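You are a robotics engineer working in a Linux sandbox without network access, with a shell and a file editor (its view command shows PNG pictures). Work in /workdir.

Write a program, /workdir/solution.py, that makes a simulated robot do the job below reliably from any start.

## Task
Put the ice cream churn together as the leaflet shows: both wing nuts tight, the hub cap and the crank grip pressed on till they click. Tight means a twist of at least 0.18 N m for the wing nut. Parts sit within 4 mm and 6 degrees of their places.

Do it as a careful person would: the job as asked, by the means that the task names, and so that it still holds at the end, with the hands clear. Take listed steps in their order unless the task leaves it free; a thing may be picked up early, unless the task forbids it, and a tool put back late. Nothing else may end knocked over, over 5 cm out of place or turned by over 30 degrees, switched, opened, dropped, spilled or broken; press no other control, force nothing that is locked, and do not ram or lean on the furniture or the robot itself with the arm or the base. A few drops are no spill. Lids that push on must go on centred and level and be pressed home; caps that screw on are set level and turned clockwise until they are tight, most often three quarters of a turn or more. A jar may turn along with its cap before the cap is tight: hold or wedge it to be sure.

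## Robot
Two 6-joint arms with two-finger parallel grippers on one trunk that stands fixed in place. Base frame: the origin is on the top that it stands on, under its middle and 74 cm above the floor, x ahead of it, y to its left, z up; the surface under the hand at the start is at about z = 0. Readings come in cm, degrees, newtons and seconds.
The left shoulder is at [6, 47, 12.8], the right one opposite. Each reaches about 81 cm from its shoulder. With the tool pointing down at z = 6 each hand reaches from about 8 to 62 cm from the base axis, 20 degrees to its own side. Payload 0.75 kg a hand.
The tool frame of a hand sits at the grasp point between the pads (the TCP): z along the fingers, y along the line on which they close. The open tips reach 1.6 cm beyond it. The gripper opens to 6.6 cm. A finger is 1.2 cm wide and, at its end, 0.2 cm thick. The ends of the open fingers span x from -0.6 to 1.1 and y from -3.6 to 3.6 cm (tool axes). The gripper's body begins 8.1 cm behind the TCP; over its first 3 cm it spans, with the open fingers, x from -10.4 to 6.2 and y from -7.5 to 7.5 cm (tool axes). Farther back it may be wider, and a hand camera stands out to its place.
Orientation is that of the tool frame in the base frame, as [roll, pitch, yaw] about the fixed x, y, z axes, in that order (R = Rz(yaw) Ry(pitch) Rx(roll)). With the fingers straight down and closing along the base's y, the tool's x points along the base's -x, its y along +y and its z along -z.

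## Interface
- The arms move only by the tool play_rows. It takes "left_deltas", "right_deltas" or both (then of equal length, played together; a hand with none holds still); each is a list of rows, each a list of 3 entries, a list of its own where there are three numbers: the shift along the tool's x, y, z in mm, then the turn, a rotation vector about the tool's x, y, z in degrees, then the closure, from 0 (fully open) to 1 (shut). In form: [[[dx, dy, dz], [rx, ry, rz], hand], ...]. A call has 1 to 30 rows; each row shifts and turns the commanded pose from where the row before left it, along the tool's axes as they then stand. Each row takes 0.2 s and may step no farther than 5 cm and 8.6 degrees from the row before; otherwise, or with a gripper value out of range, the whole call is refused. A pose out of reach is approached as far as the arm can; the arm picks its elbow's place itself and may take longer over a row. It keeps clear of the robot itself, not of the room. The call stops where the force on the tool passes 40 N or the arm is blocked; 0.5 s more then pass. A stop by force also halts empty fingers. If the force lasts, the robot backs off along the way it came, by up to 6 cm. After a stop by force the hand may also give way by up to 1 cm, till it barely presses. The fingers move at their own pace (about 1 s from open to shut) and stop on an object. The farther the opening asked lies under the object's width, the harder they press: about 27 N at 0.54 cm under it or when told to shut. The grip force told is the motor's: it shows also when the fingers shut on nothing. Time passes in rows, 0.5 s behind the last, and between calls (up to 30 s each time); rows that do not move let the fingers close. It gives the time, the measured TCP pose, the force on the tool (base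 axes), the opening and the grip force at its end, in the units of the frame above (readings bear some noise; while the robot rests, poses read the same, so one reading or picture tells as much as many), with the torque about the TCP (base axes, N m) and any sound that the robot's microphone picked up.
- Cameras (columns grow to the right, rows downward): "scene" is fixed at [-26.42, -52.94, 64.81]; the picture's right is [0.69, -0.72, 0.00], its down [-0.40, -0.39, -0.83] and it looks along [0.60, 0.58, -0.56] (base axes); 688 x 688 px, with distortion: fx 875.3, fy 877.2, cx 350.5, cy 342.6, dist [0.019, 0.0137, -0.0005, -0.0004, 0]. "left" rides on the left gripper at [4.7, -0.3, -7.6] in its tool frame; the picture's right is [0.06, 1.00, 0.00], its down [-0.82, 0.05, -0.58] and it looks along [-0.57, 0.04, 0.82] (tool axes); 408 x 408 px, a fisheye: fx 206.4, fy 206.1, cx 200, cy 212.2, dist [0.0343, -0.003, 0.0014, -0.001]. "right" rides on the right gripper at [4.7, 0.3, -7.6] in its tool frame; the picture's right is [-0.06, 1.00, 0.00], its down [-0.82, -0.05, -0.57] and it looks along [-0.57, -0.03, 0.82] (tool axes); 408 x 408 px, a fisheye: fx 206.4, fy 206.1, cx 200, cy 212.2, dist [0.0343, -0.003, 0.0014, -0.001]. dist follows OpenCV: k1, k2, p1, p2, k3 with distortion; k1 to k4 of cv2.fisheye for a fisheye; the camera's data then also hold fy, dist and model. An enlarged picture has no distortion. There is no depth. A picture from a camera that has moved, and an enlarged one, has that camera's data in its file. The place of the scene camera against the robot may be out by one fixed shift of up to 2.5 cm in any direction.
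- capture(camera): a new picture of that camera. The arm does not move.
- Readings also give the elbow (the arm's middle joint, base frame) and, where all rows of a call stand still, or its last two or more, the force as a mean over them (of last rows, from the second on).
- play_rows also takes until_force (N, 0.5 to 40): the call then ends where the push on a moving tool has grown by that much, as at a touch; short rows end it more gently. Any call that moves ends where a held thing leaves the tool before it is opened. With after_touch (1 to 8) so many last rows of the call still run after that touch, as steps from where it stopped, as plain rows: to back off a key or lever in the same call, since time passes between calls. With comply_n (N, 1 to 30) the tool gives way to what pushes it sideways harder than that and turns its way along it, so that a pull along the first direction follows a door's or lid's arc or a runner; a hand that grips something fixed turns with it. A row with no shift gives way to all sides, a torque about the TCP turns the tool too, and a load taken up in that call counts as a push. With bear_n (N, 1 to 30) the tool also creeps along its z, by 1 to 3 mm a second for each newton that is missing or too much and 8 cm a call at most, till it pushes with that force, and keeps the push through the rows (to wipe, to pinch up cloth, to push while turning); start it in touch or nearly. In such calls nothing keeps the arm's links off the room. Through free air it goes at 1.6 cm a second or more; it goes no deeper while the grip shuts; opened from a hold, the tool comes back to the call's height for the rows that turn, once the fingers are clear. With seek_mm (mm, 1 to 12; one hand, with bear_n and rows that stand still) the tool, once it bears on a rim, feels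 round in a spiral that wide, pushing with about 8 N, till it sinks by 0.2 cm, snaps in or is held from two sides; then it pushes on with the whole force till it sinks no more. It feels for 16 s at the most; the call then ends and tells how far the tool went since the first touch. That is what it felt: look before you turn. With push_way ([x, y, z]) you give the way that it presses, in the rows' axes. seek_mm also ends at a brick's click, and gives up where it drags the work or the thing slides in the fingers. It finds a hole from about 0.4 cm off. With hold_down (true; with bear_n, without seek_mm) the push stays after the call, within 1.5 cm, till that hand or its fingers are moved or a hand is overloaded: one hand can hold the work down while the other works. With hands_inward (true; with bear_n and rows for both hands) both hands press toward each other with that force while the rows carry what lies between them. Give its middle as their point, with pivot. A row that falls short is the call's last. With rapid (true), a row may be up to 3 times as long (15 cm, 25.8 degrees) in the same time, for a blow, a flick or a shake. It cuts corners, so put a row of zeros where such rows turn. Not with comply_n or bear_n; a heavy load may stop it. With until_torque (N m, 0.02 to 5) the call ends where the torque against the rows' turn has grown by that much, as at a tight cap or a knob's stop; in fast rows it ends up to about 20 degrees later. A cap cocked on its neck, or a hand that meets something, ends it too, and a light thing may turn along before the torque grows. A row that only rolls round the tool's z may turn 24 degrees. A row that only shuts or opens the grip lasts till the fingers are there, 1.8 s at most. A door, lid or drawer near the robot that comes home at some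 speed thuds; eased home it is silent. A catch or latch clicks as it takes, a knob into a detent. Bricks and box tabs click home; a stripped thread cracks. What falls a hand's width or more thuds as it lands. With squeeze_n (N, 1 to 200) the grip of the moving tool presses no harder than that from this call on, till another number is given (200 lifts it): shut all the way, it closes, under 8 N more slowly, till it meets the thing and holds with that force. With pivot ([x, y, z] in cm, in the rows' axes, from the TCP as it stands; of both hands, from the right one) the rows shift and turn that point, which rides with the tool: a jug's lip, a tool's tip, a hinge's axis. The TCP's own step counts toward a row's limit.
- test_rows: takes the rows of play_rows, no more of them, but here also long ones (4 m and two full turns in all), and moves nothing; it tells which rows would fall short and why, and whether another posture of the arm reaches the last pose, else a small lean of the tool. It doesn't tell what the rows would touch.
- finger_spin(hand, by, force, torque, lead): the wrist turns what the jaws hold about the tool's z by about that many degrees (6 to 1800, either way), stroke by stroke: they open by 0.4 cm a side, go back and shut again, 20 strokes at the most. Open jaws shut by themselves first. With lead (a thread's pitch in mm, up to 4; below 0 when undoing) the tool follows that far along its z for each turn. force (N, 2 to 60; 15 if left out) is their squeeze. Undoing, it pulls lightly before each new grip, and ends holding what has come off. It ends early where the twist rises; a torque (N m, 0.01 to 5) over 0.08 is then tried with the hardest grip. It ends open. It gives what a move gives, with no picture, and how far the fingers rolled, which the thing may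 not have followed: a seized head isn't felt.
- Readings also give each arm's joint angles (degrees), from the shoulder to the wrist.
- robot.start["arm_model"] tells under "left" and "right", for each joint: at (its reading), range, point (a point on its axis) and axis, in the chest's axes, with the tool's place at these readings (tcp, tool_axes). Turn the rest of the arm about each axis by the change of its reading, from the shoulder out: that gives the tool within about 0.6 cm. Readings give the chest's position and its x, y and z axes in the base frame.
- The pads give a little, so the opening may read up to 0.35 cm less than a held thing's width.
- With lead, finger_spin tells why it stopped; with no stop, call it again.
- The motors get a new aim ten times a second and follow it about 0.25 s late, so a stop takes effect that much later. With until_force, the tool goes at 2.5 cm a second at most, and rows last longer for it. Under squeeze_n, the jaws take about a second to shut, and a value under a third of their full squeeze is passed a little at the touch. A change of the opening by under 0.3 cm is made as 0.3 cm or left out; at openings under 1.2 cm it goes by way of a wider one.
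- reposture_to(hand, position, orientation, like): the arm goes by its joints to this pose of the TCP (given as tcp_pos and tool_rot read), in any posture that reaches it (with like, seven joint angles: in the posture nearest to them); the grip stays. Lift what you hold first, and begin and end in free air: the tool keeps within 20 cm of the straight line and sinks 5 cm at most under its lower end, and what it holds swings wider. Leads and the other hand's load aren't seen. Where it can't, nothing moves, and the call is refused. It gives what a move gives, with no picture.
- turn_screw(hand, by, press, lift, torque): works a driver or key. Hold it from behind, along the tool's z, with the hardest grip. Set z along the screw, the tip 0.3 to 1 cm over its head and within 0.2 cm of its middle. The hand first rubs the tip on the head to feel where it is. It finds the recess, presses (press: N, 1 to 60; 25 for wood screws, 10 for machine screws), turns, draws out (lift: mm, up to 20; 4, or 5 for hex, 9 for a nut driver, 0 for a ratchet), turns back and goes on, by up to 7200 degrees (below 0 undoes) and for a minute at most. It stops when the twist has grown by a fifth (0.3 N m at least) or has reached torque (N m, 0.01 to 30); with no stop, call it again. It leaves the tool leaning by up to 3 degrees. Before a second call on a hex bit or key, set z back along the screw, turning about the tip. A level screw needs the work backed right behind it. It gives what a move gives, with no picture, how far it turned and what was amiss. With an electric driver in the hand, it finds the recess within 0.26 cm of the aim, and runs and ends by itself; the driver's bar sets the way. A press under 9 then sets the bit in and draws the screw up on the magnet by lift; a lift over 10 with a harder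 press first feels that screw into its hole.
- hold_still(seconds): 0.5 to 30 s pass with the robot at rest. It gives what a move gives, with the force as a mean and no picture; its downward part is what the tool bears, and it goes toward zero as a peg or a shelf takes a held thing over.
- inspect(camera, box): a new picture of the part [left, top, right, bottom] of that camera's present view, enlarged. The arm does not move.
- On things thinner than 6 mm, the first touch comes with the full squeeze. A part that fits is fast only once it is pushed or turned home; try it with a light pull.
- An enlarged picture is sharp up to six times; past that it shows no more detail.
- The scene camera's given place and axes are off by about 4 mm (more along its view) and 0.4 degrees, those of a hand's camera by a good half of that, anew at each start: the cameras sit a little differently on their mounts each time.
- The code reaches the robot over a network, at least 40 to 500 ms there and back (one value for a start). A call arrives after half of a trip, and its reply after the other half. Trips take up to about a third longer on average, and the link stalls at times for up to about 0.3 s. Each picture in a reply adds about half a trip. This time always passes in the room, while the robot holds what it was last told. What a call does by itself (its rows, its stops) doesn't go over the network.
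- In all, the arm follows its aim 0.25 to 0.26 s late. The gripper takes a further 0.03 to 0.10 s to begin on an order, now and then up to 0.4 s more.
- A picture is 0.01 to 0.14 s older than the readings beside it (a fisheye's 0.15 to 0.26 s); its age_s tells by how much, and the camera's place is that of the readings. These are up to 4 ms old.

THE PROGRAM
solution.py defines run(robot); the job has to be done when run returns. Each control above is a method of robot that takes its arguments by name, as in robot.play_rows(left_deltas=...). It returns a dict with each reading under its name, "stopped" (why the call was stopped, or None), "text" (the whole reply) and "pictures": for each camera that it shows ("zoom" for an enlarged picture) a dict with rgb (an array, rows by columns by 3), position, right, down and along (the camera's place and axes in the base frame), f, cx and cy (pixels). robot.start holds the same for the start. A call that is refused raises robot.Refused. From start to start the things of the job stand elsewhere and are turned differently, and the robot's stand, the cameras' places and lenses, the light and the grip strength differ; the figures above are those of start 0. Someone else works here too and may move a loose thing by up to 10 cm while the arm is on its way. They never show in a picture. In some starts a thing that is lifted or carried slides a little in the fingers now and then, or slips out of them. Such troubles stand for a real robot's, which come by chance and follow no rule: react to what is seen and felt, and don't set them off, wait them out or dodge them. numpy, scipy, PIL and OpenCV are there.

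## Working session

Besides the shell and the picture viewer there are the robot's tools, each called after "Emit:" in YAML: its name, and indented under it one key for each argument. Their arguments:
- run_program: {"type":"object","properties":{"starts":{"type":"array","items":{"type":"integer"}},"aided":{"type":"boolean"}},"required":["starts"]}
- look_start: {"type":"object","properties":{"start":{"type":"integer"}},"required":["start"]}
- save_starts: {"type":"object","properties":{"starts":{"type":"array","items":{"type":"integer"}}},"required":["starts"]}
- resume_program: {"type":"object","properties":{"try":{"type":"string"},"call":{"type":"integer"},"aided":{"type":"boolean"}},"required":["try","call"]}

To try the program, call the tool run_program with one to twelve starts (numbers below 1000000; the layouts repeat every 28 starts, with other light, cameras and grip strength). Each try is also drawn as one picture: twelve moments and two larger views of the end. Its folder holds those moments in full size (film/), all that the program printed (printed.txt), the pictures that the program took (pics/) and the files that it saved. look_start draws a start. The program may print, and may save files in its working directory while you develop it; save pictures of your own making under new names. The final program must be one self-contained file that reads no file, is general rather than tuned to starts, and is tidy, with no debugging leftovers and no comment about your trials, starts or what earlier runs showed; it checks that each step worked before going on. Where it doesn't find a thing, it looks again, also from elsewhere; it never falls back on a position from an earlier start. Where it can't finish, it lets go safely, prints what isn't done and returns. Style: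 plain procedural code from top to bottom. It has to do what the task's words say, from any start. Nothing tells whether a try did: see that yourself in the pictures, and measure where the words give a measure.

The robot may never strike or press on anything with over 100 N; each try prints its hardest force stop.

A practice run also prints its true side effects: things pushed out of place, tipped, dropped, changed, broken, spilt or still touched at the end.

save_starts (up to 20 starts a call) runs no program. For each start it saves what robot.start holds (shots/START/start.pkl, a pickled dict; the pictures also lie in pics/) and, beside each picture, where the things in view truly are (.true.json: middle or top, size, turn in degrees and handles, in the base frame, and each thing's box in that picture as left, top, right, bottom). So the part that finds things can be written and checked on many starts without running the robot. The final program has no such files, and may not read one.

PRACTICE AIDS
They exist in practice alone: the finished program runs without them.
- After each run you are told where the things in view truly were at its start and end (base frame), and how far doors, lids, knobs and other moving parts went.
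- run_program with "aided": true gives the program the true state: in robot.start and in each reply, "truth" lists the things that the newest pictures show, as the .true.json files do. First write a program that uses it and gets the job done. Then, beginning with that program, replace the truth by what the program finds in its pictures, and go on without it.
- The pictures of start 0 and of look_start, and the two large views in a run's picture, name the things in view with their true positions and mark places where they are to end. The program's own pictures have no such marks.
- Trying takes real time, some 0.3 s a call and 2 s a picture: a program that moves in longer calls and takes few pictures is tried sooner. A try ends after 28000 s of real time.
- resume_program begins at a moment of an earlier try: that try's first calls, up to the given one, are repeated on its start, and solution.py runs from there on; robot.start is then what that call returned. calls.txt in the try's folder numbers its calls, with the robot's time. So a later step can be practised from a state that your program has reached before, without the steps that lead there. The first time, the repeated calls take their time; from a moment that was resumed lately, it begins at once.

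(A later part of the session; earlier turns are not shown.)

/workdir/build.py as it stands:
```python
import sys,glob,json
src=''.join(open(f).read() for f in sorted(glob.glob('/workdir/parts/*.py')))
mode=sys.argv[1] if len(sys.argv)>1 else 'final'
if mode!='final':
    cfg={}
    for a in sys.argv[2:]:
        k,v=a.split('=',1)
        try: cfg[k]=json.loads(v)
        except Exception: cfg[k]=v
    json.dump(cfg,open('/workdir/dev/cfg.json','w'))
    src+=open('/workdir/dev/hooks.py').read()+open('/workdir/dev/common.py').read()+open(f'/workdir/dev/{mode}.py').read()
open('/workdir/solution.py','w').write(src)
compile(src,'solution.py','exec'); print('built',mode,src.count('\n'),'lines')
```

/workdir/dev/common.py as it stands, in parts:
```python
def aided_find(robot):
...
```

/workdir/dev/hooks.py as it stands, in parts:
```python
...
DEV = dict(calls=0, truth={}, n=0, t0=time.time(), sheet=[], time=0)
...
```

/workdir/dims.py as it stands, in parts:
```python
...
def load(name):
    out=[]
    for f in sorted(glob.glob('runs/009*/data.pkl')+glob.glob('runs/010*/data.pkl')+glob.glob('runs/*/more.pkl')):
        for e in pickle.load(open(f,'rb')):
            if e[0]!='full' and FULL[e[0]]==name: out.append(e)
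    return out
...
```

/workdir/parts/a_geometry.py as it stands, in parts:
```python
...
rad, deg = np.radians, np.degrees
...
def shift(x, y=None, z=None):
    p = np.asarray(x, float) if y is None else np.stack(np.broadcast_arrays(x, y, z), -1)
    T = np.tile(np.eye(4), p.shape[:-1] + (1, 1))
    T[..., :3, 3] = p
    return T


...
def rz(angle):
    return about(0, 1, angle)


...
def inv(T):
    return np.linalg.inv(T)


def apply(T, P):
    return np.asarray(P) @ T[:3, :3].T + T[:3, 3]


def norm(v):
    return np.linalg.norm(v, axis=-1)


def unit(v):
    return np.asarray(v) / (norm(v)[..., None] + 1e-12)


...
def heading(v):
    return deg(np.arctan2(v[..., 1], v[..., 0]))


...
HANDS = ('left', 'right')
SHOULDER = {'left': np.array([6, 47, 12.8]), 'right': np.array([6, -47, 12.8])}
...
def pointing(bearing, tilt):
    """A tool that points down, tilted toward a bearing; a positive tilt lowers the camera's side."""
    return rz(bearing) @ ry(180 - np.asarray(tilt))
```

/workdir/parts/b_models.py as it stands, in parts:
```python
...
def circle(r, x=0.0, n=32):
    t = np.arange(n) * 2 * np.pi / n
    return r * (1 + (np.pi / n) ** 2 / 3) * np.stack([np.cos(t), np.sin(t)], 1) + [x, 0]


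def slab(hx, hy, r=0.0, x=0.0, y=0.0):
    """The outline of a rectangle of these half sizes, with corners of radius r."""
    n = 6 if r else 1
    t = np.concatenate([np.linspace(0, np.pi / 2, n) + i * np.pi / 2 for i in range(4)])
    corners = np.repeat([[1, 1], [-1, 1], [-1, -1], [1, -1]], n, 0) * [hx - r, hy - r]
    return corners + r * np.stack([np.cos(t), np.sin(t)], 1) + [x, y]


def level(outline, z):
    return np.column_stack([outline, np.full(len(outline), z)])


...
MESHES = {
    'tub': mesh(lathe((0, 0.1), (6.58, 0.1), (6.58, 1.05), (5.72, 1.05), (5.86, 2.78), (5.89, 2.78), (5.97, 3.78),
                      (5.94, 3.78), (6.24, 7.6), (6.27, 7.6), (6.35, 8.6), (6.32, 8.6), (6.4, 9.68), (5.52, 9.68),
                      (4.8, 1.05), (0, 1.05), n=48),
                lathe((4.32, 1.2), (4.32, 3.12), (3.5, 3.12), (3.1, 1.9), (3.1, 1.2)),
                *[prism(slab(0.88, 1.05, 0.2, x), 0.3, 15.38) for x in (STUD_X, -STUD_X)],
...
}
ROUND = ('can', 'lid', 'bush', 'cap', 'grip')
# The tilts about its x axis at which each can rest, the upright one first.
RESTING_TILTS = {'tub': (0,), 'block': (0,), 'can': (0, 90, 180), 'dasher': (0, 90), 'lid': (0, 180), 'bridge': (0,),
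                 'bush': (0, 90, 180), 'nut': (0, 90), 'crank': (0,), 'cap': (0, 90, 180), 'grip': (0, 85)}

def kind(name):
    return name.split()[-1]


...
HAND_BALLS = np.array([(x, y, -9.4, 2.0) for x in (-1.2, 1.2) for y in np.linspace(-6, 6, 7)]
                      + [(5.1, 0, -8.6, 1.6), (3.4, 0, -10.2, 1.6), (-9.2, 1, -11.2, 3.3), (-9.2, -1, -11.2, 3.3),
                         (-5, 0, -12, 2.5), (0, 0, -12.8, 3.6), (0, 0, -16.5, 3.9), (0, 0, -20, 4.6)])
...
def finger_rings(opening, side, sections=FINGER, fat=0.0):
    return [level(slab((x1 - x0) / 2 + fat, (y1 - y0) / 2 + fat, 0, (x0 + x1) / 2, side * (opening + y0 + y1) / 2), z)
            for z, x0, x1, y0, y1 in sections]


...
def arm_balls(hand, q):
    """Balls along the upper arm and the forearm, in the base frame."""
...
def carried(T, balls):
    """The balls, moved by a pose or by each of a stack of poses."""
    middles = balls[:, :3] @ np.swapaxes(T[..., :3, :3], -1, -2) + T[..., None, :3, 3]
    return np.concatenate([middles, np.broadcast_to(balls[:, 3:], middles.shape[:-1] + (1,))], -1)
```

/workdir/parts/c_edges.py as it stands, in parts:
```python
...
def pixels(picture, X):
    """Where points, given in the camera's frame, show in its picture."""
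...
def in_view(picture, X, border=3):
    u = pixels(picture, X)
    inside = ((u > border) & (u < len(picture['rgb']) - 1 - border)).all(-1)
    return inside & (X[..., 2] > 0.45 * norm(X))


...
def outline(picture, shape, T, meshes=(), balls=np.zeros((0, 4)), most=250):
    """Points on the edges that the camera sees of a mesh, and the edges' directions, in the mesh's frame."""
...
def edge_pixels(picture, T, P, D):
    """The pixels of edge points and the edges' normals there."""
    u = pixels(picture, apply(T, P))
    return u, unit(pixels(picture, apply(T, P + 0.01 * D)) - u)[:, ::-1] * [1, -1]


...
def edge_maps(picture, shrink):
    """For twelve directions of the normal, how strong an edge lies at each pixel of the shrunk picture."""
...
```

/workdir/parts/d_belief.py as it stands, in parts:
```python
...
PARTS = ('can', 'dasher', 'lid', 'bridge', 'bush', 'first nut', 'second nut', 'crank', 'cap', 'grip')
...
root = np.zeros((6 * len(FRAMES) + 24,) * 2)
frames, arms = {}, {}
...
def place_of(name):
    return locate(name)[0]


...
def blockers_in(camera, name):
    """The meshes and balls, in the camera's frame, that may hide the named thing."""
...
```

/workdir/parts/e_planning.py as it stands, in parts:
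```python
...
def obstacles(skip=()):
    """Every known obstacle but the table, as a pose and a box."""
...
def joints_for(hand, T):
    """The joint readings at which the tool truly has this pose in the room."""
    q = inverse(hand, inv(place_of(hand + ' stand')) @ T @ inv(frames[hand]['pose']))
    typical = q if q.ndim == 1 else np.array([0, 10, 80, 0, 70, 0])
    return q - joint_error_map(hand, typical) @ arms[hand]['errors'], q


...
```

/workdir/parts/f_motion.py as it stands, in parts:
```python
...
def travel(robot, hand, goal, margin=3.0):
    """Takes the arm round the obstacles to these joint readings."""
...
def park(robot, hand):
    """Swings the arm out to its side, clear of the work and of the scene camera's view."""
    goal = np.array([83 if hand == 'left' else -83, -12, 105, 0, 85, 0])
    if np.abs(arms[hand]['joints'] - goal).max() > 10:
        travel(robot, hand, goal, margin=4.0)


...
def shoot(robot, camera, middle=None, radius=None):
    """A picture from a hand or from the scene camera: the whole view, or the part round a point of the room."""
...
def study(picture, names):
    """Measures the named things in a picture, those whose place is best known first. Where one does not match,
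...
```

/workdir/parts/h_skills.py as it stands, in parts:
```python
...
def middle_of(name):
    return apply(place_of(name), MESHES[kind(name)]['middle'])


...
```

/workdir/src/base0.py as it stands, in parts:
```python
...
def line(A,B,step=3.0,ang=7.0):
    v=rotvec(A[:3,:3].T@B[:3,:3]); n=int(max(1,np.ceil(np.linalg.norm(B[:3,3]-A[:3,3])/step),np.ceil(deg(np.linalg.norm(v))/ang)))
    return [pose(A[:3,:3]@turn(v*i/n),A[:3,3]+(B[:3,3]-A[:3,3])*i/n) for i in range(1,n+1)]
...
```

View /workdir/pics/a.png

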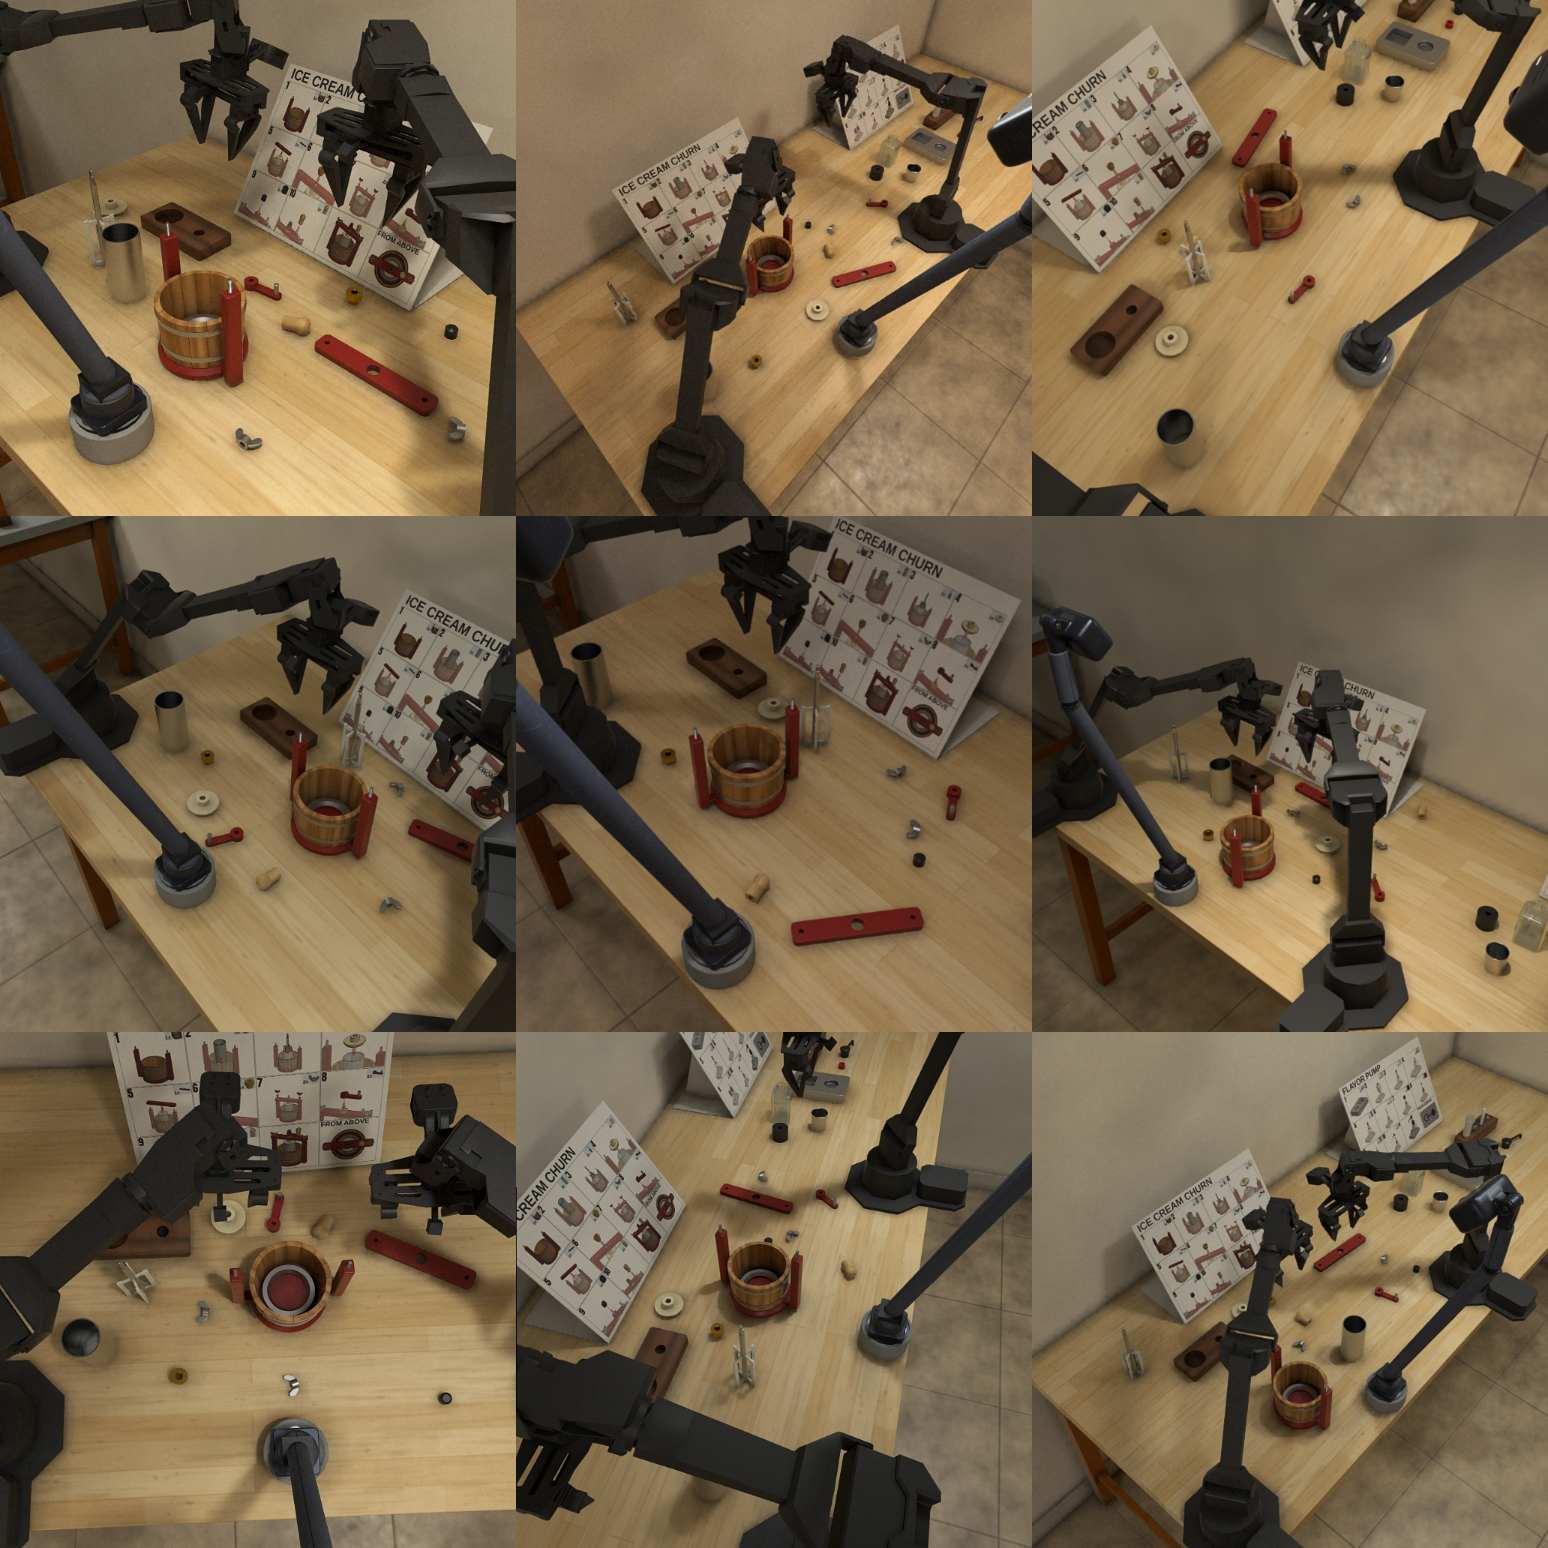

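```bash
cd /workdir; python -c "
import cv2,numpy as np,json
L=json.load(open('dev/layouts.json'))
im=np.full((408,816,3),255,np.uint8)
def P(x,y): return int(400-y*4.5),int(380-x*4.5)
names={'churn tub':(0,0,255),'freezer can':(128,128,128),'dasher':(255,0,0),'can lid':(0,200,200),'churn bridge':(0,0,120),'brass bush':(0,160,255),'churn crank':(255,0,255),'wing nut':(0,160,0),'hub cap':(0,0,0),'crank grip':(200,200,0)}
for s,ts in L.items():
  for t in ts:
    if t['name'] in names: cv2.circle(im,P(*t['centre'][:2]),3,names[t['name']],-1)
    else: cv2.drawMarker(im,P(*t['centre'][:2]),(150,150,150),1,5)
for c,r in (((6,47),10.5),((6,-47),10.5),((0,0),5.6)): cv2.circle(im,P(*c),int(r*4.5),(0,0,0),1)
for x in range(0,81,20): cv2.line(im,P(x,-90),P(x,90),(220,220,220))
for y in range(-80,81,20): cv2.line(im,P(0,y),P(80,y),(220,220,220))
a=np.hstack([cv2.imread(f'shots/8/pics/000_{c}.png') for c in ('left','right')])
cv2.imwrite('pics/a.png',np.vstack([im,a]))"; cat runs/027_start1/pics/007_zoom.json; cat runs/027_start1/pics/000_left.json
```

```text
{"position": [-13.81, -36.9, 79.07], "right": [0.6918, -0.7221, 0.0], "down": [-0.5297, -0.5075, -0.6796], "along": [0.4908, 0.4702, -0.7336], "f": 4003.7, "cx": -248.5, "cy": -55.8, "age_s": 0.052}{"position": [25.32, 18.31, 35.64], "right": [-0.0584, 0.9982, 0.0121], "down": [0.8219, 0.0411, 0.5681], "along": [0.5666, 0.0432, -0.8228], "f": 206.4, "cx": 200.0, "cy": 212.2, "fy": 206.1, "dist": [0.0343, -0.003, 0.0014, -0.001], "model": "fisheye", "age_s": 0.207}
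```

View /workdir/pics/a.png

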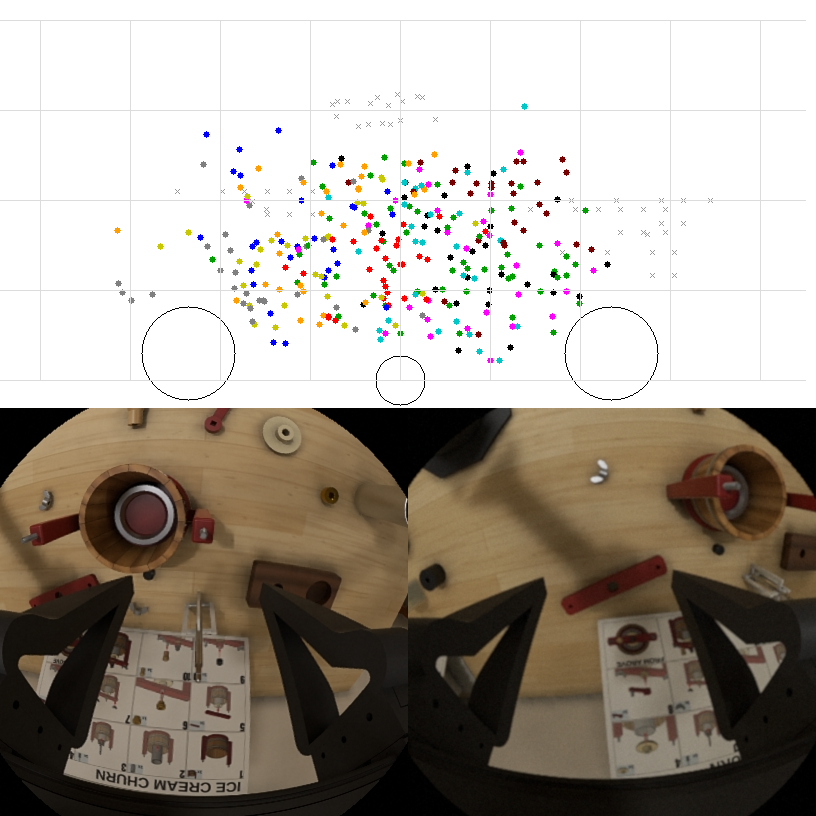

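```bash
cd /workdir; cat > parts/g_search.py <<'EOF'


# ---------------------------------------------------------------- finding things

CELL = 0.4
TABLE = np.stack(np.broadcast_arrays(np.arange(0, 72, CELL)[:, None], np.arange(-72, 72, CELL), 0.5), -1)
BALL = unit(np.vstack([level(circle(1, n=8), z) for z in (-0.9, 0, 0.9)])) * 1.05


def table_in_sight(picture):
    """Which cells of the table, within the arms' reach, lie open to the camera?"""
    camera = picture['camera']
    eye = place_of(camera)[:3, 3]
    covers = [apply(T, np.vstack([level(slab(hx + 0.7, hy + 0.7, r + 0.7, x), z) for z in (z0, z1 + 0.4)]))
              for T, (x, hx, hy, r, z0, z1) in obstacles(skip=map(held_by, HANDS))]
    for hand in HANDS:
        T = place_of(hand)
        covers += [apply(T, np.vstack(finger_rings(arms[hand]['opening'], side, fat=0.25))) for side in (1, -1)]
        if camera != hand + ' camera':
            covers += [ball[:3] + BALL * (ball[3] + 1) for ball in np.vstack([carried(T, HAND_BALLS), arm_balls(hand, arms[hand]['joints'])])]
    hidden = np.zeros(TABLE.shape[:2], np.uint8)
    for points in covers:
        shadow = eye + (points - eye) * eye[2] / np.maximum(eye[2] - points[:, 2:], 1)
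        cv2.fillConvexPoly(hidden, cv2.convexHull(((shadow - TABLE[0, 0])[:, 1::-1] / CELL).round().astype(np.int32)), 1)
    reached = np.minimum(*[norm(TABLE - SHOULDER[hand]) for hand in HANDS]) < 70
    return reached & (hidden == 0) & in_view(picture, apply(inv(place_of(camera)), TABLE))


def on_cells(picture, layer):
    """A layer of the picture, laid out on the table's cells."""
    u = pixels(picture, apply(inv(place_of(picture['camera'])), TABLE)).astype(np.float32)
    return cv2.remap(layer, u, None, cv2.INTER_LINEAR)


def spots(picture, cells):
    """Places among these cells where edges of several directions meet, the plainest first."""
    maps = np.array([cv2.GaussianBlur(on_cells(picture, layer) * cells, (0, 0), 0.9 / CELL) for layer in edge_maps(picture, 1)])
    strength = np.sqrt(maps * np.roll(maps, 6, 0)).mean(0) * cells
    found = []
    while strength.max() > 0.01:
        cell = np.unravel_index(strength.argmax(), strength.shape)
        found.append((TABLE[cell], strength[cell]))
        strength[norm(TABLE - TABLE[cell]) < 3.5] = 0
    return found


def guesses(picture, name, centre, reach, rests):
    """Tries a thing's outline at all turns and at all places within reach of a point. Gives matches and poses."""
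    shape, view = MESHES[kind(name)], inv(place_of(picture['camera']))
    scale = picture['f'] / norm(apply(view, centre))
    shrink = int(np.clip(scale * shape['radius'] / 13, 1, 8))
    maps, step = edge_maps(picture, shrink), 1.7 * shrink / scale
    offsets = np.stack(np.meshgrid(*[np.arange(-reach, reach + step, step)] * 2, [0]), -1).reshape(-1, 3)
    blockers, found = blockers_in(picture['camera'], name), []
    for rest in rests:
        period = SYMMETRY[kind(name)] if abs(rest[2, 2]) > 0.9 else 360
        for yaw in np.arange(0, period, min(deg(2 * step / shape['radius']), 15)):
            T = shift(centre * (1, 1, 0)) @ rz(yaw) @ rest
            P, D = outline(picture, shape, view @ T, most=60)
            if len(P) < 12:
                continue
            bins = np.round(heading(edge_pixels(picture, view @ T, P, D)[1]) / 15).astype(int) % 12
            X = (apply(view @ T, P) + (offsets @ view[:3, :3].T)[:, None]).astype(np.float32)
            u = np.clip((pixels(picture, X) + 0.5) / shrink, 0, maps.shape[1] - 1).astype(int)
            match = maps[bins, u[..., 1], u[..., 0]].mean(1)
            found.append((match.max(), shift(offsets[match.argmax()]) @ T))
    return found
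EOF
cat >> parts/b_models.py <<'EOF'
EOF
python - <<'EOF'
import re
p='/workdir/parts/b_models.py'; s=open(p).read()
s=s.replace("""ROUND = ('can', 'lid', 'bush', 'cap', 'grip')
""","""ROUND = ('can', 'lid', 'bush', 'cap', 'grip')
# The turn about its axis after which each looks the same.
SYMMETRY = {'tub': 180, 'block': 180, 'leaflet': 360, 'dasher': 90, 'bridge': 180, 'nut': 180, 'crank': 360, **dict.fromkeys(ROUND, 15)}
""")
s=s.replace("RESTING_TILTS = {'tub': (0,), 'block': (0,),","RESTING_TILTS = {'tub': (0,), 'block': (0,), 'leaflet': (0,),")
open(p,'w').write(s)
EOF
cat > dev/xs.py <<'EOF'
def main(robot):
    data=[]
    def keep(pic,tag):
        if pic is None: return
        data.append(dict(tag=tag,pic={k:v for k,v in pic.items() if isinstance(k,str) and k!='smooth'},root=root.astype(np.float32),frames={k:{a:b for a,b in v.items() if a!='lens'} for k,v in frames.items()},arms={h:{a:b for a,b in v.items() if a!='lens'} for h,v in arms.items()},truth=DEV['truth']))
    aided_find(robot)
    keep(shoot(robot,'scene'),'scene')
    done=set()
    for hand,stations in (('left',((36,50),(44,20),(22,16))),('right',((36,-42),(44,-14),(22,-16)))):
        for x,y in stations:
            T=shift(x,y,27)@pointing(heading(np.array([x,y,0])-SHOULDER[hand])/2,0)
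            travel(robot,hand,joints_for(hand,T)[0])
            pic=shoot(robot,hand); study(pic,['tub','block']); keep(pic,'whole')
            for n in PARTS:
                if n not in done and norm((middle_of(n)-place_of(hand+' camera')[:3,3]-(4,0,0))[:2])<21:
                    z=shoot(robot,hand,middle_of(n)+np.random.normal(0,.7,3),max(5,1.3*MESHES[kind(n)]['radius'])); keep(z,n); done.add(n)
        park(robot,hand)
    pickle.dump(data,open('data.pkl','wb'))
EOF
python build.py xs sheets=false
```

```text
built xs 1648 lines
```

Emit:
run_program:
  starts: [30,31,33,36,39,42,45,49,52,55]
  aided: true

```text
start 30: the program ran to its end; ended at 48 s after 32 calls; force stops 0; side effects: none; picture: runs/028_start30/film.png
truly, at the start (base frame, cm): churn tub middle [25.1, 25.5, 8.8], turned 92.0 degrees; freezer can middle [21.5, 62.5, 5.8], turned 155.0 degrees; dasher middle [31.7, 44.4, 9.0], turned 77.0 degrees; can lid middle [12.3, 32.4, 1.2], turned 90.0 degrees; churn bridge middle [44.0, -1.3, 0.6], turned -91.0 degrees; brass bush middle [42.8, 35.5, 1.1], turned -171.0 degrees; churn crank middle [13.5, -6.0, 1.4], turned 109.0 degrees; wing nut middle [43.0, 17.2, 0.8], turned 156.0 degrees; wing nut middle [30.8, 3.6, 0.8], turned -170.0 degrees; hub cap middle [49.3, 12.9, 0.9], turned 103.0 degrees; crank grip middle [28.6, 9.3, 1.2], turned -8.0 degrees; square pump jar middle [39.8, -38.0, 5.3], turned -84.0 degrees; pump stand middle [32.3, -55.0, 1.5], turned -90.0 degrees; dosing cup middle [28.3, -36.0, 2.6], turned -90.0 degrees; dasher block middle [41.8, 49.5, 1.2], turned -90.0 degrees; pump barrel middle [39.8, -69.0, 6.1], turned -90.0 degrees
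truly, at the end (base frame, cm): churn tub middle [25.1, 25.5, 8.8], turned 92.0 degrees; freezer can middle [21.5, 62.5, 5.8], turned 155.0 degrees; dasher middle [31.7, 44.4, 9.0], turned 77.0 degrees; can lid middle [12.3, 32.4, 1.2], turned 90.0 degrees; churn bridge middle [44.0, -1.3, 0.6], turned -91.0 degrees; brass bush middle [42.8, 35.5, 1.1], turned -171.0 degrees; churn crank middle [13.5, -6.0, 1.4], turned 109.0 degrees; wing nut middle [43.0, 17.2, 0.8], turned 156.0 degrees; wing nut middle [30.8, 3.6, 0.8], turned -170.0 degrees; hub cap middle [49.3, 12.9, 0.9], turned 103.0 degrees; crank grip middle [28.6, 9.3, 1.2], turned -8.0 degrees; pump stand middle [32.3, -55.0, 1.5], turned -90.0 degrees; pump barrel middle [39.8, -69.0, 6.1], turned -90.0 degrees; pump plunger middle [39.8, -78.5, 6.0], turned -90.0 degrees; drying block middle [39.8, -76.0, 1.7], turned -90.0 degrees; dasher block middle [41.8, 49.5, 1.2], turned -90.0 degrees

start 31: the program ran to its end; ended at 58 s after 32 calls; force stops 0; side effects: none; picture: runs/028_start31/film.png
truly, at the start (base frame, cm): churn tub middle [29.8, 0.8, 8.8], turned -81.0 degrees; freezer can middle [17.0, 34.8, 5.8], turned -71.0 degrees; dasher middle [46.3, 37.1, 9.0], turned 122.0 degrees; can lid middle [12.1, 0.9, 1.2], turned 59.0 degrees; churn bridge middle [10.2, -17.4, 0.6], turned -118.0 degrees; brass bush middle [13.2, 22.2, 1.1], turned 5.0 degrees; churn crank middle [24.3, -42.9, 1.4], turned 44.0 degrees; wing nut middle [27.9, -23.9, 0.8], turned -52.0 degrees; wing nut middle [10.5, -34.2, 0.8], turned -123.0 degrees; hub cap middle [34.2, -20.1, 0.9], turned -47.0 degrees; crank grip middle [22.6, -16.6, 1.2], turned -27.0 degrees; ice cream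 churn leaflet middle [56.7, 2.1, 13.3], turned -89.0 degrees; dasher block middle [36.8, 24.5, 1.2], turned -90.0 degrees; pump collar middle [32.8, -54.0, 1.7], turned -90.0 degrees; square pump jar middle [34.8, -63.0, 5.3], turned -84.0 degrees; dosing cup middle [23.3, -61.0, 2.6], turned -90.0 degrees
truly, at the end (base frame, cm): churn tub middle [29.8, 0.8, 8.8], turned -81.0 degrees; freezer can middle [17.0, 34.8, 5.8], turned -71.0 degrees; dasher middle [46.3, 37.1, 9.0], turned 122.0 degrees; can lid middle [12.1, 0.9, 1.2], turned 59.0 degrees; churn bridge middle [10.2, -17.4, 0.6], turned -118.0 degrees; brass bush middle [13.2, 22.2, 1.1], turned 5.0 degrees; churn crank middle [24.3, -42.9, 1.4], turned 44.0 degrees; wing nut middle [27.9, -23.9, 0.8], turned -52.0 degrees; wing nut middle [10.5, -34.2, 0.8], turned -123.0 degrees; hub cap middle [34.2, -20.1, 0.9], turned -47.0 degrees; crank grip middle [22.6, -16.6, 1.2], turned -27.0 degrees; dosing cup middle [23.3, -61.0, 2.6], turned -90.0 degrees; pump stand middle [27.3, -80.0, 1.5], turned -90.0 degrees; square pump jar middle [34.8, -63.0, 5.3], turned -84.0 degrees; pump collar middle [32.8, -54.0, 1.7], turned -90.0 degrees; pump barrel middle [34.8, -94.0, 6.1], turned -90.0 degrees

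start 33: the program ran to its end; ended at 52 s after 32 calls; force stops 0; side effects: none; picture: runs/028_start33/film.png
truly, at the start (base frame, cm): churn tub middle [32.9, -18.9, 8.8], turned 100.0 degrees; freezer can middle [17.4, 30.2, 5.8], turned 62.0 degrees; dasher middle [36.8, 1.6, 9.0], turned 96.0 degrees; can lid middle [32.0, 16.0, 1.2], turned 169.0 degrees; churn bridge middle [49.1, -36.1, 0.6], turned 100.0 degrees; brass bush middle [48.2, -1.8, 1.1], turned 161.0 degrees; churn crank middle [17.6, -6.3, 1.4], turned 81.0 degrees; wing nut middle [25.6, -38.9, 0.8], turned -115.0 degrees; wing nut middle [19.6, -31.3, 0.8], turned 75.0 degrees; hub cap middle [40.1, -34.9, 0.9], turned 56.0 degrees; crank grip middle [42.6, -3.3, 1.2], turned 90.0 degrees; pump collar middle [37.8, -59.0, 1.7], turned -90.0 degrees; dasher block middle [41.8, 19.5, 1.2], turned -90.0 degrees
truly, at the end (base frame, cm): churn tub middle [32.9, -18.9, 8.8], turned 100.0 degrees; freezer can middle [17.4, 30.2, 5.8], turned 62.0 degrees; dasher middle [36.8, 1.6, 9.0], turned 96.0 degrees; can lid middle [32.0, 16.0, 1.2], turned 169.0 degrees; churn bridge middle [49.1, -36.1, 0.6], turned 100.0 degrees; brass bush middle [48.2, -1.8, 1.1], turned 161.0 degrees; churn crank middle [17.6, -6.3, 1.4], turned 81.0 degrees; wing nut middle [25.6, -38.9, 0.8], turned -115.0 degrees; wing nut middle [19.6, -31.3, 0.8], turned 75.0 degrees; hub cap middle [40.1, -34.9, 0.9], turned 56.0 degrees; crank grip middle [42.6, -3.3, 1.2], turned 90.0 degrees; dosing cup middle [28.3, -66.0, 2.6], turned -90.0 degrees; pump stand middle [32.3, -85.0, 1.5], turned -90.0 degrees; square pump jar middle [39.8, -68.0, 5.3], turned -84.0 degrees; pump collar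 middle [37.8, -59.0, 1.7], turned -90.0 degrees; pump barrel middle [39.8, -99.0, 6.1], turned -90.0 degrees

start 36: the program ran to its end; ended at 50 s after 32 calls; force stops 0; side effects: none; picture: runs/028_start36/film.png
truly, at the start (base frame, cm): churn tub middle [26.7, -6.2, 8.8], turned -90.0 degrees; freezer can middle [17.7, 30.4, 5.8], turned 61.0 degrees; dasher middle [42.0, 2.8, 9.0], turned 97.0 degrees; can lid middle [12.2, 12.4, 1.2], turned 11.0 degrees; churn bridge middle [41.4, -25.2, 0.6], turned -72.0 degrees; brass bush middle [19.7, 21.4, 1.1], turned 158.0 degrees; churn crank middle [10.4, 3.3, 1.4], turned 158.0 degrees; wing nut middle [43.5, -8.4, 0.8], turned -105.0 degrees; wing nut middle [23.0, -24.9, 0.8], turned -28.0 degrees; hub cap middle [36.5, -6.0, 0.9], turned -133.0 degrees; crank grip middle [10.7, -8.6, 1.2], turned 1.0 degrees; pump collar middle [32.8, -59.0, 1.7], turned -90.0 degrees; dasher block middle [36.8, 19.5, 1.2], turned -90.0 degrees; ice cream churn leaflet middle [58.0, -7.9, 13.3], turned -91.0 degrees; square pump jar middle [34.8, -68.0, 5.3], turned -84.0 degrees; dosing cup middle [23.3, -66.0, 2.6], turned -90.0 degrees
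truly, at the end (base frame, cm): churn tub middle [26.7, -6.2, 8.8], turned -90.0 degrees; freezer can middle [17.7, 30.4, 5.8], turned 61.0 degrees; dasher middle [42.0, 2.8, 9.0], turned 97.0 degrees; can lid middle [12.2, 12.4, 1.2], turned 11.0 degrees; churn bridge middle [41.4, -25.2, 0.6], turned -72.0 degrees; brass bush middle [19.7, 21.4, 1.1], turned 158.0 degrees; churn crank middle [10.4, 3.3, 1.4], turned 158.0 degrees; wing nut middle [43.5, -8.4, 0.8], turned -105.0 degrees; wing nut middle [23.0, -24.9, 0.8], turned -28.0 degrees; hub cap middle [36.5, -6.0, 0.9], turned -133.0 degrees; crank grip middle [10.7, -8.6, 1.2], turned 1.0 degrees; dosing cup middle [23.3, -66.0, 2.6], turned -90.0 degrees; pump stand middle [27.3, -85.0, 1.5], turned -90.0 degrees; square pump jar middle [34.8, -68.0, 5.3], turned -84.0 degrees; pump collar middle [32.8, -59.0, 1.7], turned -90.0 degrees

start 39: the program ran to its end; ended at 64 s after 31 calls; force stops 0; side effects: none; picture: runs/028_start39/film.png
truly, at the start (base frame, cm): churn tub middle [23.7, 21.4, 8.8], turned -18.0 degrees; freezer can middle [17.6, 59.7, 5.8], turned 4.0 degrees; dasher middle [40.0, 22.0, 9.0], turned -40.0 degrees; can lid middle [40.7, 33.8, 1.2], turned -116.0 degrees; churn bridge middle [17.5, -9.9, 0.6], turned -34.0 degrees; brass bush middle [17.7, 36.3, 1.1], turned 107.0 degrees; churn crank middle [46.7, -4.4, 1.4], turned -148.0 degrees; wing nut middle [37.4, -3.8, 0.8], turned -153.0 degrees; wing nut middle [45.5, 6.6, 0.8], turned 158.0 degrees; hub cap middle [33.3, -8.3, 0.9], turned 166.0 degrees; crank grip middle [11.1, 4.6, 1.2], turned -162.0 degrees; dasher block middle [41.8, 49.5, 1.2], turned -90.0 degrees; square pump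 jar middle [39.8, -38.0, 5.3], turned -84.0 degrees; ice cream churn leaflet middle [62.7, 25.0, 13.3], turned -90.0 degrees; pump stand middle [32.3, -55.0, 1.5], turned -90.0 degrees; dosing cup middle [28.3, -36.0, 2.6], turned -90.0 degrees
truly, at the end (base frame, cm): churn tub middle [23.7, 21.4, 8.8], turned -18.0 degrees; freezer can middle [17.6, 59.7, 5.8], turned 4.0 degrees; dasher middle [40.0, 22.0, 9.0], turned -40.0 degrees; can lid middle [40.7, 33.8, 1.2], turned -116.0 degrees; churn bridge middle [17.5, -9.9, 0.6], turned -34.0 degrees; brass bush middle [17.7, 36.3, 1.1], turned 107.0 degrees; churn crank middle [46.7, -4.4, 1.4], turned -148.0 degrees; wing nut middle [37.4, -3.8, 0.8], turned -153.0 degrees; wing nut middle [45.5, 6.6, 0.8], turned 158.0 degrees; hub cap middle [33.3, -8.3, 0.9], turned 166.0 degrees; crank grip middle [11.1, 4.6, 1.2], turned -162.0 degrees; pump barrel middle [39.8, -69.0, 6.1], turned -90.0 degrees; pump stand middle [32.3, -55.0, 1.5], turned -90.0 degrees; pump plunger middle [39.8, -78.5, 6.0], turned -90.0 degrees; drying block middle [39.8, -76.0, 1.7], turned -90.0 degrees; dosing cup middle [28.3, -36.0, 2.6], turned -90.0 degrees

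start 42: the program ran to its end; ended at 55 s after 31 calls; force stops 0; side effects: none; picture: runs/028_start42/film.png
truly, at the start (base frame, cm): churn tub middle [17.8, -5.9, 8.8], turned -153.0 degrees; freezer can middle [31.2, 16.9, 5.8], turned -148.0 degrees; dasher middle [29.7, 32.6, 9.0], turned 44.0 degrees; can lid middle [34.8, -16.8, 1.2], turned 47.0 degrees; churn bridge middle [48.3, -4.6, 0.6], turned -91.0 degrees; brass bush middle [17.3, 7.7, 1.1], turned -112.0 degrees; churn crank middle [30.3, -35.1, 1.4], turned 51.0 degrees; wing nut middle [43.1, -26.8, 0.8], turned 95.0 degrees; wing nut middle [38.6, -2.0, 0.8], turned 116.0 degrees; hub cap middle [23.5, -22.6, 0.9], turned -135.0 degrees; crank grip middle [60.7, -27.7, 1.2], turned -148.0 degrees; dasher block middle [41.8, 19.5, 1.2], turned -90.0 degrees; ice cream churn leaflet middle [62.0, -0.5, 13.3], turned -89.0 degrees; pump collar middle [37.8, -59.0, 1.7], turned -90.0 degrees
truly, at the end (base frame, cm): churn tub middle [17.8, -5.9, 8.8], turned -153.0 degrees; freezer can middle [31.2, 16.9, 5.8], turned -148.0 degrees; dasher middle [29.7, 32.6, 9.0], turned 44.0 degrees; can lid middle [34.8, -16.8, 1.2], turned 47.0 degrees; churn bridge middle [48.3, -4.6, 0.6], turned -91.0 degrees; brass bush middle [17.3, 7.7, 1.1], turned -112.0 degrees; churn crank middle [30.3, -35.1, 1.4], turned 51.0 degrees; wing nut middle [43.1, -26.8, 0.8], turned 95.0 degrees; wing nut middle [38.6, -2.0, 0.8], turned 116.0 degrees; hub cap middle [23.5, -22.6, 0.9], turned -135.0 degrees; crank grip middle [60.7, -27.7, 1.2], turned -148.0 degrees; dosing cup middle [28.3, -66.0, 2.6], turned -90.0 degrees; pump stand middle [32.3, -85.0, 1.5], turned -90.0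 degrees; square pump jar middle [39.8, -68.0, 5.3], turned -84.0 degrees; pump collar middle [37.8, -59.0, 1.7], turned -90.0 degrees; pump barrel middle [39.8, -99.0, 6.1], turned -90.0 degrees

start 45: the program ran to its end; ended at 64 s after 31 calls; force stops 0; side effects: none; picture: runs/028_start45/film.png
truly, at the start (base frame, cm): churn tub middle [25.6, -0.2, 8.8], turned -88.0 degrees; freezer can middle [17.7, 31.2, 5.8], turned 102.0 degrees; dasher middle [27.3, 24.2, 9.0], turned -156.0 degrees; can lid middle [39.5, 9.4, 1.2], turned 119.0 degrees; churn bridge middle [30.6, -23.0, 0.6], turned 64.0 degrees; brass bush middle [12.4, 18.0, 1.1], turned 153.0 degrees; churn crank middle [40.0, 1.1, 1.4], turned -15.0 degrees; wing nut middle [22.9, 14.0, 0.8], turned 173.0 degrees; wing nut middle [10.4, -0.1, 0.8], turned -164.0 degrees; hub cap middle [7.2, -24.7, 0.9], turned -47.0 degrees; crank grip middle [36.7, -6.8, 1.2], turned -33.0 degrees; dasher block middle [36.8, 24.5, 1.2], turned -90.0 degrees; ice cream churn leaflet middle [56.9, 3.9, 13.3], turned -87.0 degrees
truly, at the end (base frame, cm): churn tub middle [25.6, -0.2, 8.8], turned -88.0 degrees; freezer can middle [17.7, 31.2, 5.8], turned 102.0 degrees; dasher middle [27.3, 24.2, 9.0], turned -156.0 degrees; can lid middle [39.5, 9.4, 1.2], turned 119.0 degrees; churn bridge middle [30.6, -23.0, 0.6], turned 64.0 degrees; brass bush middle [12.4, 18.0, 1.1], turned 153.0 degrees; churn crank middle [40.0, 1.1, 1.4], turned -15.0 degrees; wing nut middle [22.9, 14.0, 0.8], turned 173.0 degrees; wing nut middle [10.4, -0.1, 0.8], turned -164.0 degrees; hub cap middle [7.2, -24.7, 0.9], turned -47.0 degrees; crank grip middle [36.7, -6.8, 1.2], turned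 -33.0 degrees; dosing cup middle [23.3, -61.0, 2.6], turned -90.0 degrees; pump stand middle [27.3, -80.0, 1.5], turned -90.0 degrees; square pump jar middle [34.8, -63.0, 5.3], turned -84.0 degrees; pump collar middle [32.8, -54.0, 1.7], turned -90.0 degrees; drying block middle [34.8, -101.0, 1.7], turned -90.0 degrees

start 49: the program ran to its end; ended at 63 s after 34 calls; force stops 0; side effects: none; picture: runs/028_start49/film.png
truly, at the start (base frame, cm): churn tub middle [31.1, 4.2, 8.8], turned -92.0 degrees; freezer can middle [16.2, 14.2, 5.8], turned -1.0 degrees; dasher middle [24.4, 33.0, 9.0], turned -13.0 degrees; can lid middle [18.3, 4.2, 1.2], turned 100.0 degrees; churn bridge middle [33.2, -27.5, 0.6], turned 171.0 degrees; brass bush middle [47.0, 31.4, 1.3], turned -91.0 degrees; churn crank middle [43.5, -6.4, 1.4], turned -94.0 degrees; wing nut middle [37.6, -20.4, 0.8], turned -132.0 degrees; wing nut middle [24.2, -34.4, 0.8], turned 167.0 degrees; hub cap middle [27.3, -11.2, 0.9], turned -54.0 degrees; crank grip middle [36.9, -13.2, 1.2], turned -64.0 degrees; ice cream churn leaflet middle [61.5, 6.6, 13.3], turned -91.0 degrees; dasher block middle [39.6, 32.8, 1.2], turned -86.0 degrees; pump collar middle [37.8, -49.0, 1.7], turned -90.0 degrees
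truly, at the end (base frame, cm): churn tub middle [31.1, 4.2, 8.8], turned -92.0 degrees; freezer can middle [16.2, 14.2, 5.8], turned -1.0 degrees; dasher middle [24.4, 33.0, 9.0], turned -13.0 degrees; can lid middle [18.3, 4.2, 1.2], turned 100.0 degrees; churn bridge middle [33.2, -27.5, 0.6], turned 171.0 degrees; brass bush middle [47.0, 31.4, 1.3], turned -91.0 degrees; churn crank middle [43.5, -6.4, 1.4], turned -94.0 degrees; wing nut middle [37.6, -20.4, 0.8], turned -132.0 degrees; wing nut middle [24.2, -34.4, 0.8], turned 167.0 degrees; hub cap middle [27.3, -11.2, 0.9], turned -54.0 degrees; crank grip middle [36.9, -13.2, 1.2], turned -64.0 degrees; pump stand middle [32.3, -75.0, 1.5], turned -90.0 degrees; dosing cup middle [28.3, -56.0, 2.6], turned -90.0 degrees; square pump jar middle [39.8, -58.0, 5.3], turned -84.0 degrees; pump barrel middle [39.8, -89.0, 6.1], turned -90.0 degrees; pump collar middle [37.8, -49.0, 1.7], turned -90.0 degrees

start 52: the program ran to its end; ended at 58 s after 32 calls; force stops 0; side effects: none; picture: runs/028_start52/film.png
truly, at the start (base frame, cm): churn tub middle [13.8, 15.8, 8.8], turned -4.0 degrees; freezer can middle [14.4, -5.1, 5.8], turned 144.0 degrees; dasher middle [51.2, 35.7, 9.0], turned 125.0 degrees; can lid middle [44.6, 3.8, 1.2], turned -99.0 degrees; churn bridge middle [39.1, -30.9, 0.6], turned -96.0 degrees; brass bush middle [41.2, -3.3, 1.1], turned -154.0 degrees; churn crank middle [19.0, -26.4, 1.4], turned -168.0 degrees; wing nut middle [25.5, 2.4, 0.8], turned -169.0 degrees; wing nut middle [27.5, -37.1, 0.8], turned -55.0 degrees; hub cap middle [18.5, -39.9, 0.9], turned 131.0 degrees; crank grip middle [30.6, -4.9, 1.2], turned 178.0 degrees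; dasher block middle [41.8, 19.5, 1.2], turned -90.0 degrees; ice cream churn leaflet middle [62.9, -3.8, 13.3], turned -90.0 degrees
truly, at the end (base frame, cm): churn tub middle [13.8, 15.8, 8.8], turned -4.0 degrees; freezer can middle [14.4, -5.1, 5.8], turned 144.0 degrees; dasher middle [51.2, 35.7, 9.0], turned 125.0 degrees; can lid middle [44.6, 3.8, 1.2], turned -99.0 degrees; churn bridge middle [39.1, -30.9, 0.6], turned -96.0 degrees; brass bush middle [41.2, -3.3, 1.1], turned -154.0 degrees; churn crank middle [19.0, -26.4, 1.4], turned -168.0 degrees; wing nut middle [25.5, 2.4, 0.8], turned -169.0 degrees; wing nut middle [27.5, -37.1, 0.8], turned -55.0 degrees; hub cap middle [18.5, -39.9, 0.9], turned 131.0 degrees; crank grip middle [30.6, -4.9, 1.2], turned 178.0 degrees; dosing cup middle [28.3, -66.0, 2.6], turned -90.0 degrees; pump stand middle [32.3, -85.0, 1.5], turned -90.0 degrees; square pump jar middle [39.8, -68.0, 5.3], turned -84.0 degrees; pump collar middle [37.8, -59.0, 1.7], turned -90.0 degrees; pump barrel middle [39.8, -99.0, 6.1], turned -90.0 degrees

start 55: the program ran to its end; ended at 49 s after 31 calls; force stops 0; side effects: none; picture: runs/028_start55/film.png
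truly, at the start (base frame, cm): churn tub middle [31.3, 0.4, 8.8], turned 9.0 degrees; freezer can middle [12.9, 32.8, 5.8], turned -134.0 degrees; dasher middle [16.1, 3.0, 9.0], turned 59.0 degrees; can lid middle [22.9, 17.4, 1.2], turned -108.0 degrees; churn bridge middle [29.8, -23.2, 0.6], turned -132.0 degrees; brass bush middle [32.4, 27.2, 1.1], turned 79.0 degrees; churn crank middle [12.0, -25.1, 1.4], turned -167.0 degrees; wing nut middle [22.7, -35.2, 0.8], turned -11.0 degrees; wing nut middle [24.3, -11.6, 0.8], turned -30.0 degrees; hub cap middle [16.7, -19.6, 0.9], turned -128.0 degrees; crank grip middle [6.2, -17.6, 1.2], turned -143.0 degrees; pump collar middle [32.8, -54.0, 1.7], turned -90.0 degrees; dasher block middle [38.0, 29.6, 1.2], turned -82.0 degrees; square pump jar middle [34.8, -63.0, 5.3], turned -84.0 degrees; dosing cup middle [23.3, -61.0, 2.6], turned -90.0 degrees
truly, at the end (base frame, cm): churn tub middle [31.3, 0.4, 8.8], turned 9.0 degrees; freezer can middle [12.9, 32.8, 5.8], turned -134.0 degrees; dasher middle [16.1, 3.0, 9.0], turned 59.0 degrees; can lid middle [22.9, 17.4, 1.2], turned -108.0 degrees; churn bridge middle [29.8, -23.2, 0.6], turned -132.0 degrees; brass bush middle [32.4, 27.2, 1.1], turned 79.0 degrees; churn crank middle [12.0, -25.1, 1.4], turned -167.0 degrees; wing nut middle [24.3, -11.6, 0.8], turned -30.0 degrees; hub cap middle [16.7, -19.6, 0.9], turned -128.0 degrees; crank grip middle [6.2, -17.6, 1.2], turned -143.0 degrees; dosing cup middle [23.3, -61.0, 2.6], turned -90.0 degrees; pump stand middle [27.3, -80.0, 1.5], turned -90.0 degrees; square pump jar middle [34.8, -63.0, 5.3], turned -84.0 degrees; pump collar middle [32.8, -54.0, 1.7], turned -90.0 degrees; drying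 block middle [34.8, -101.0, 1.7], turned -90.0 degrees
```

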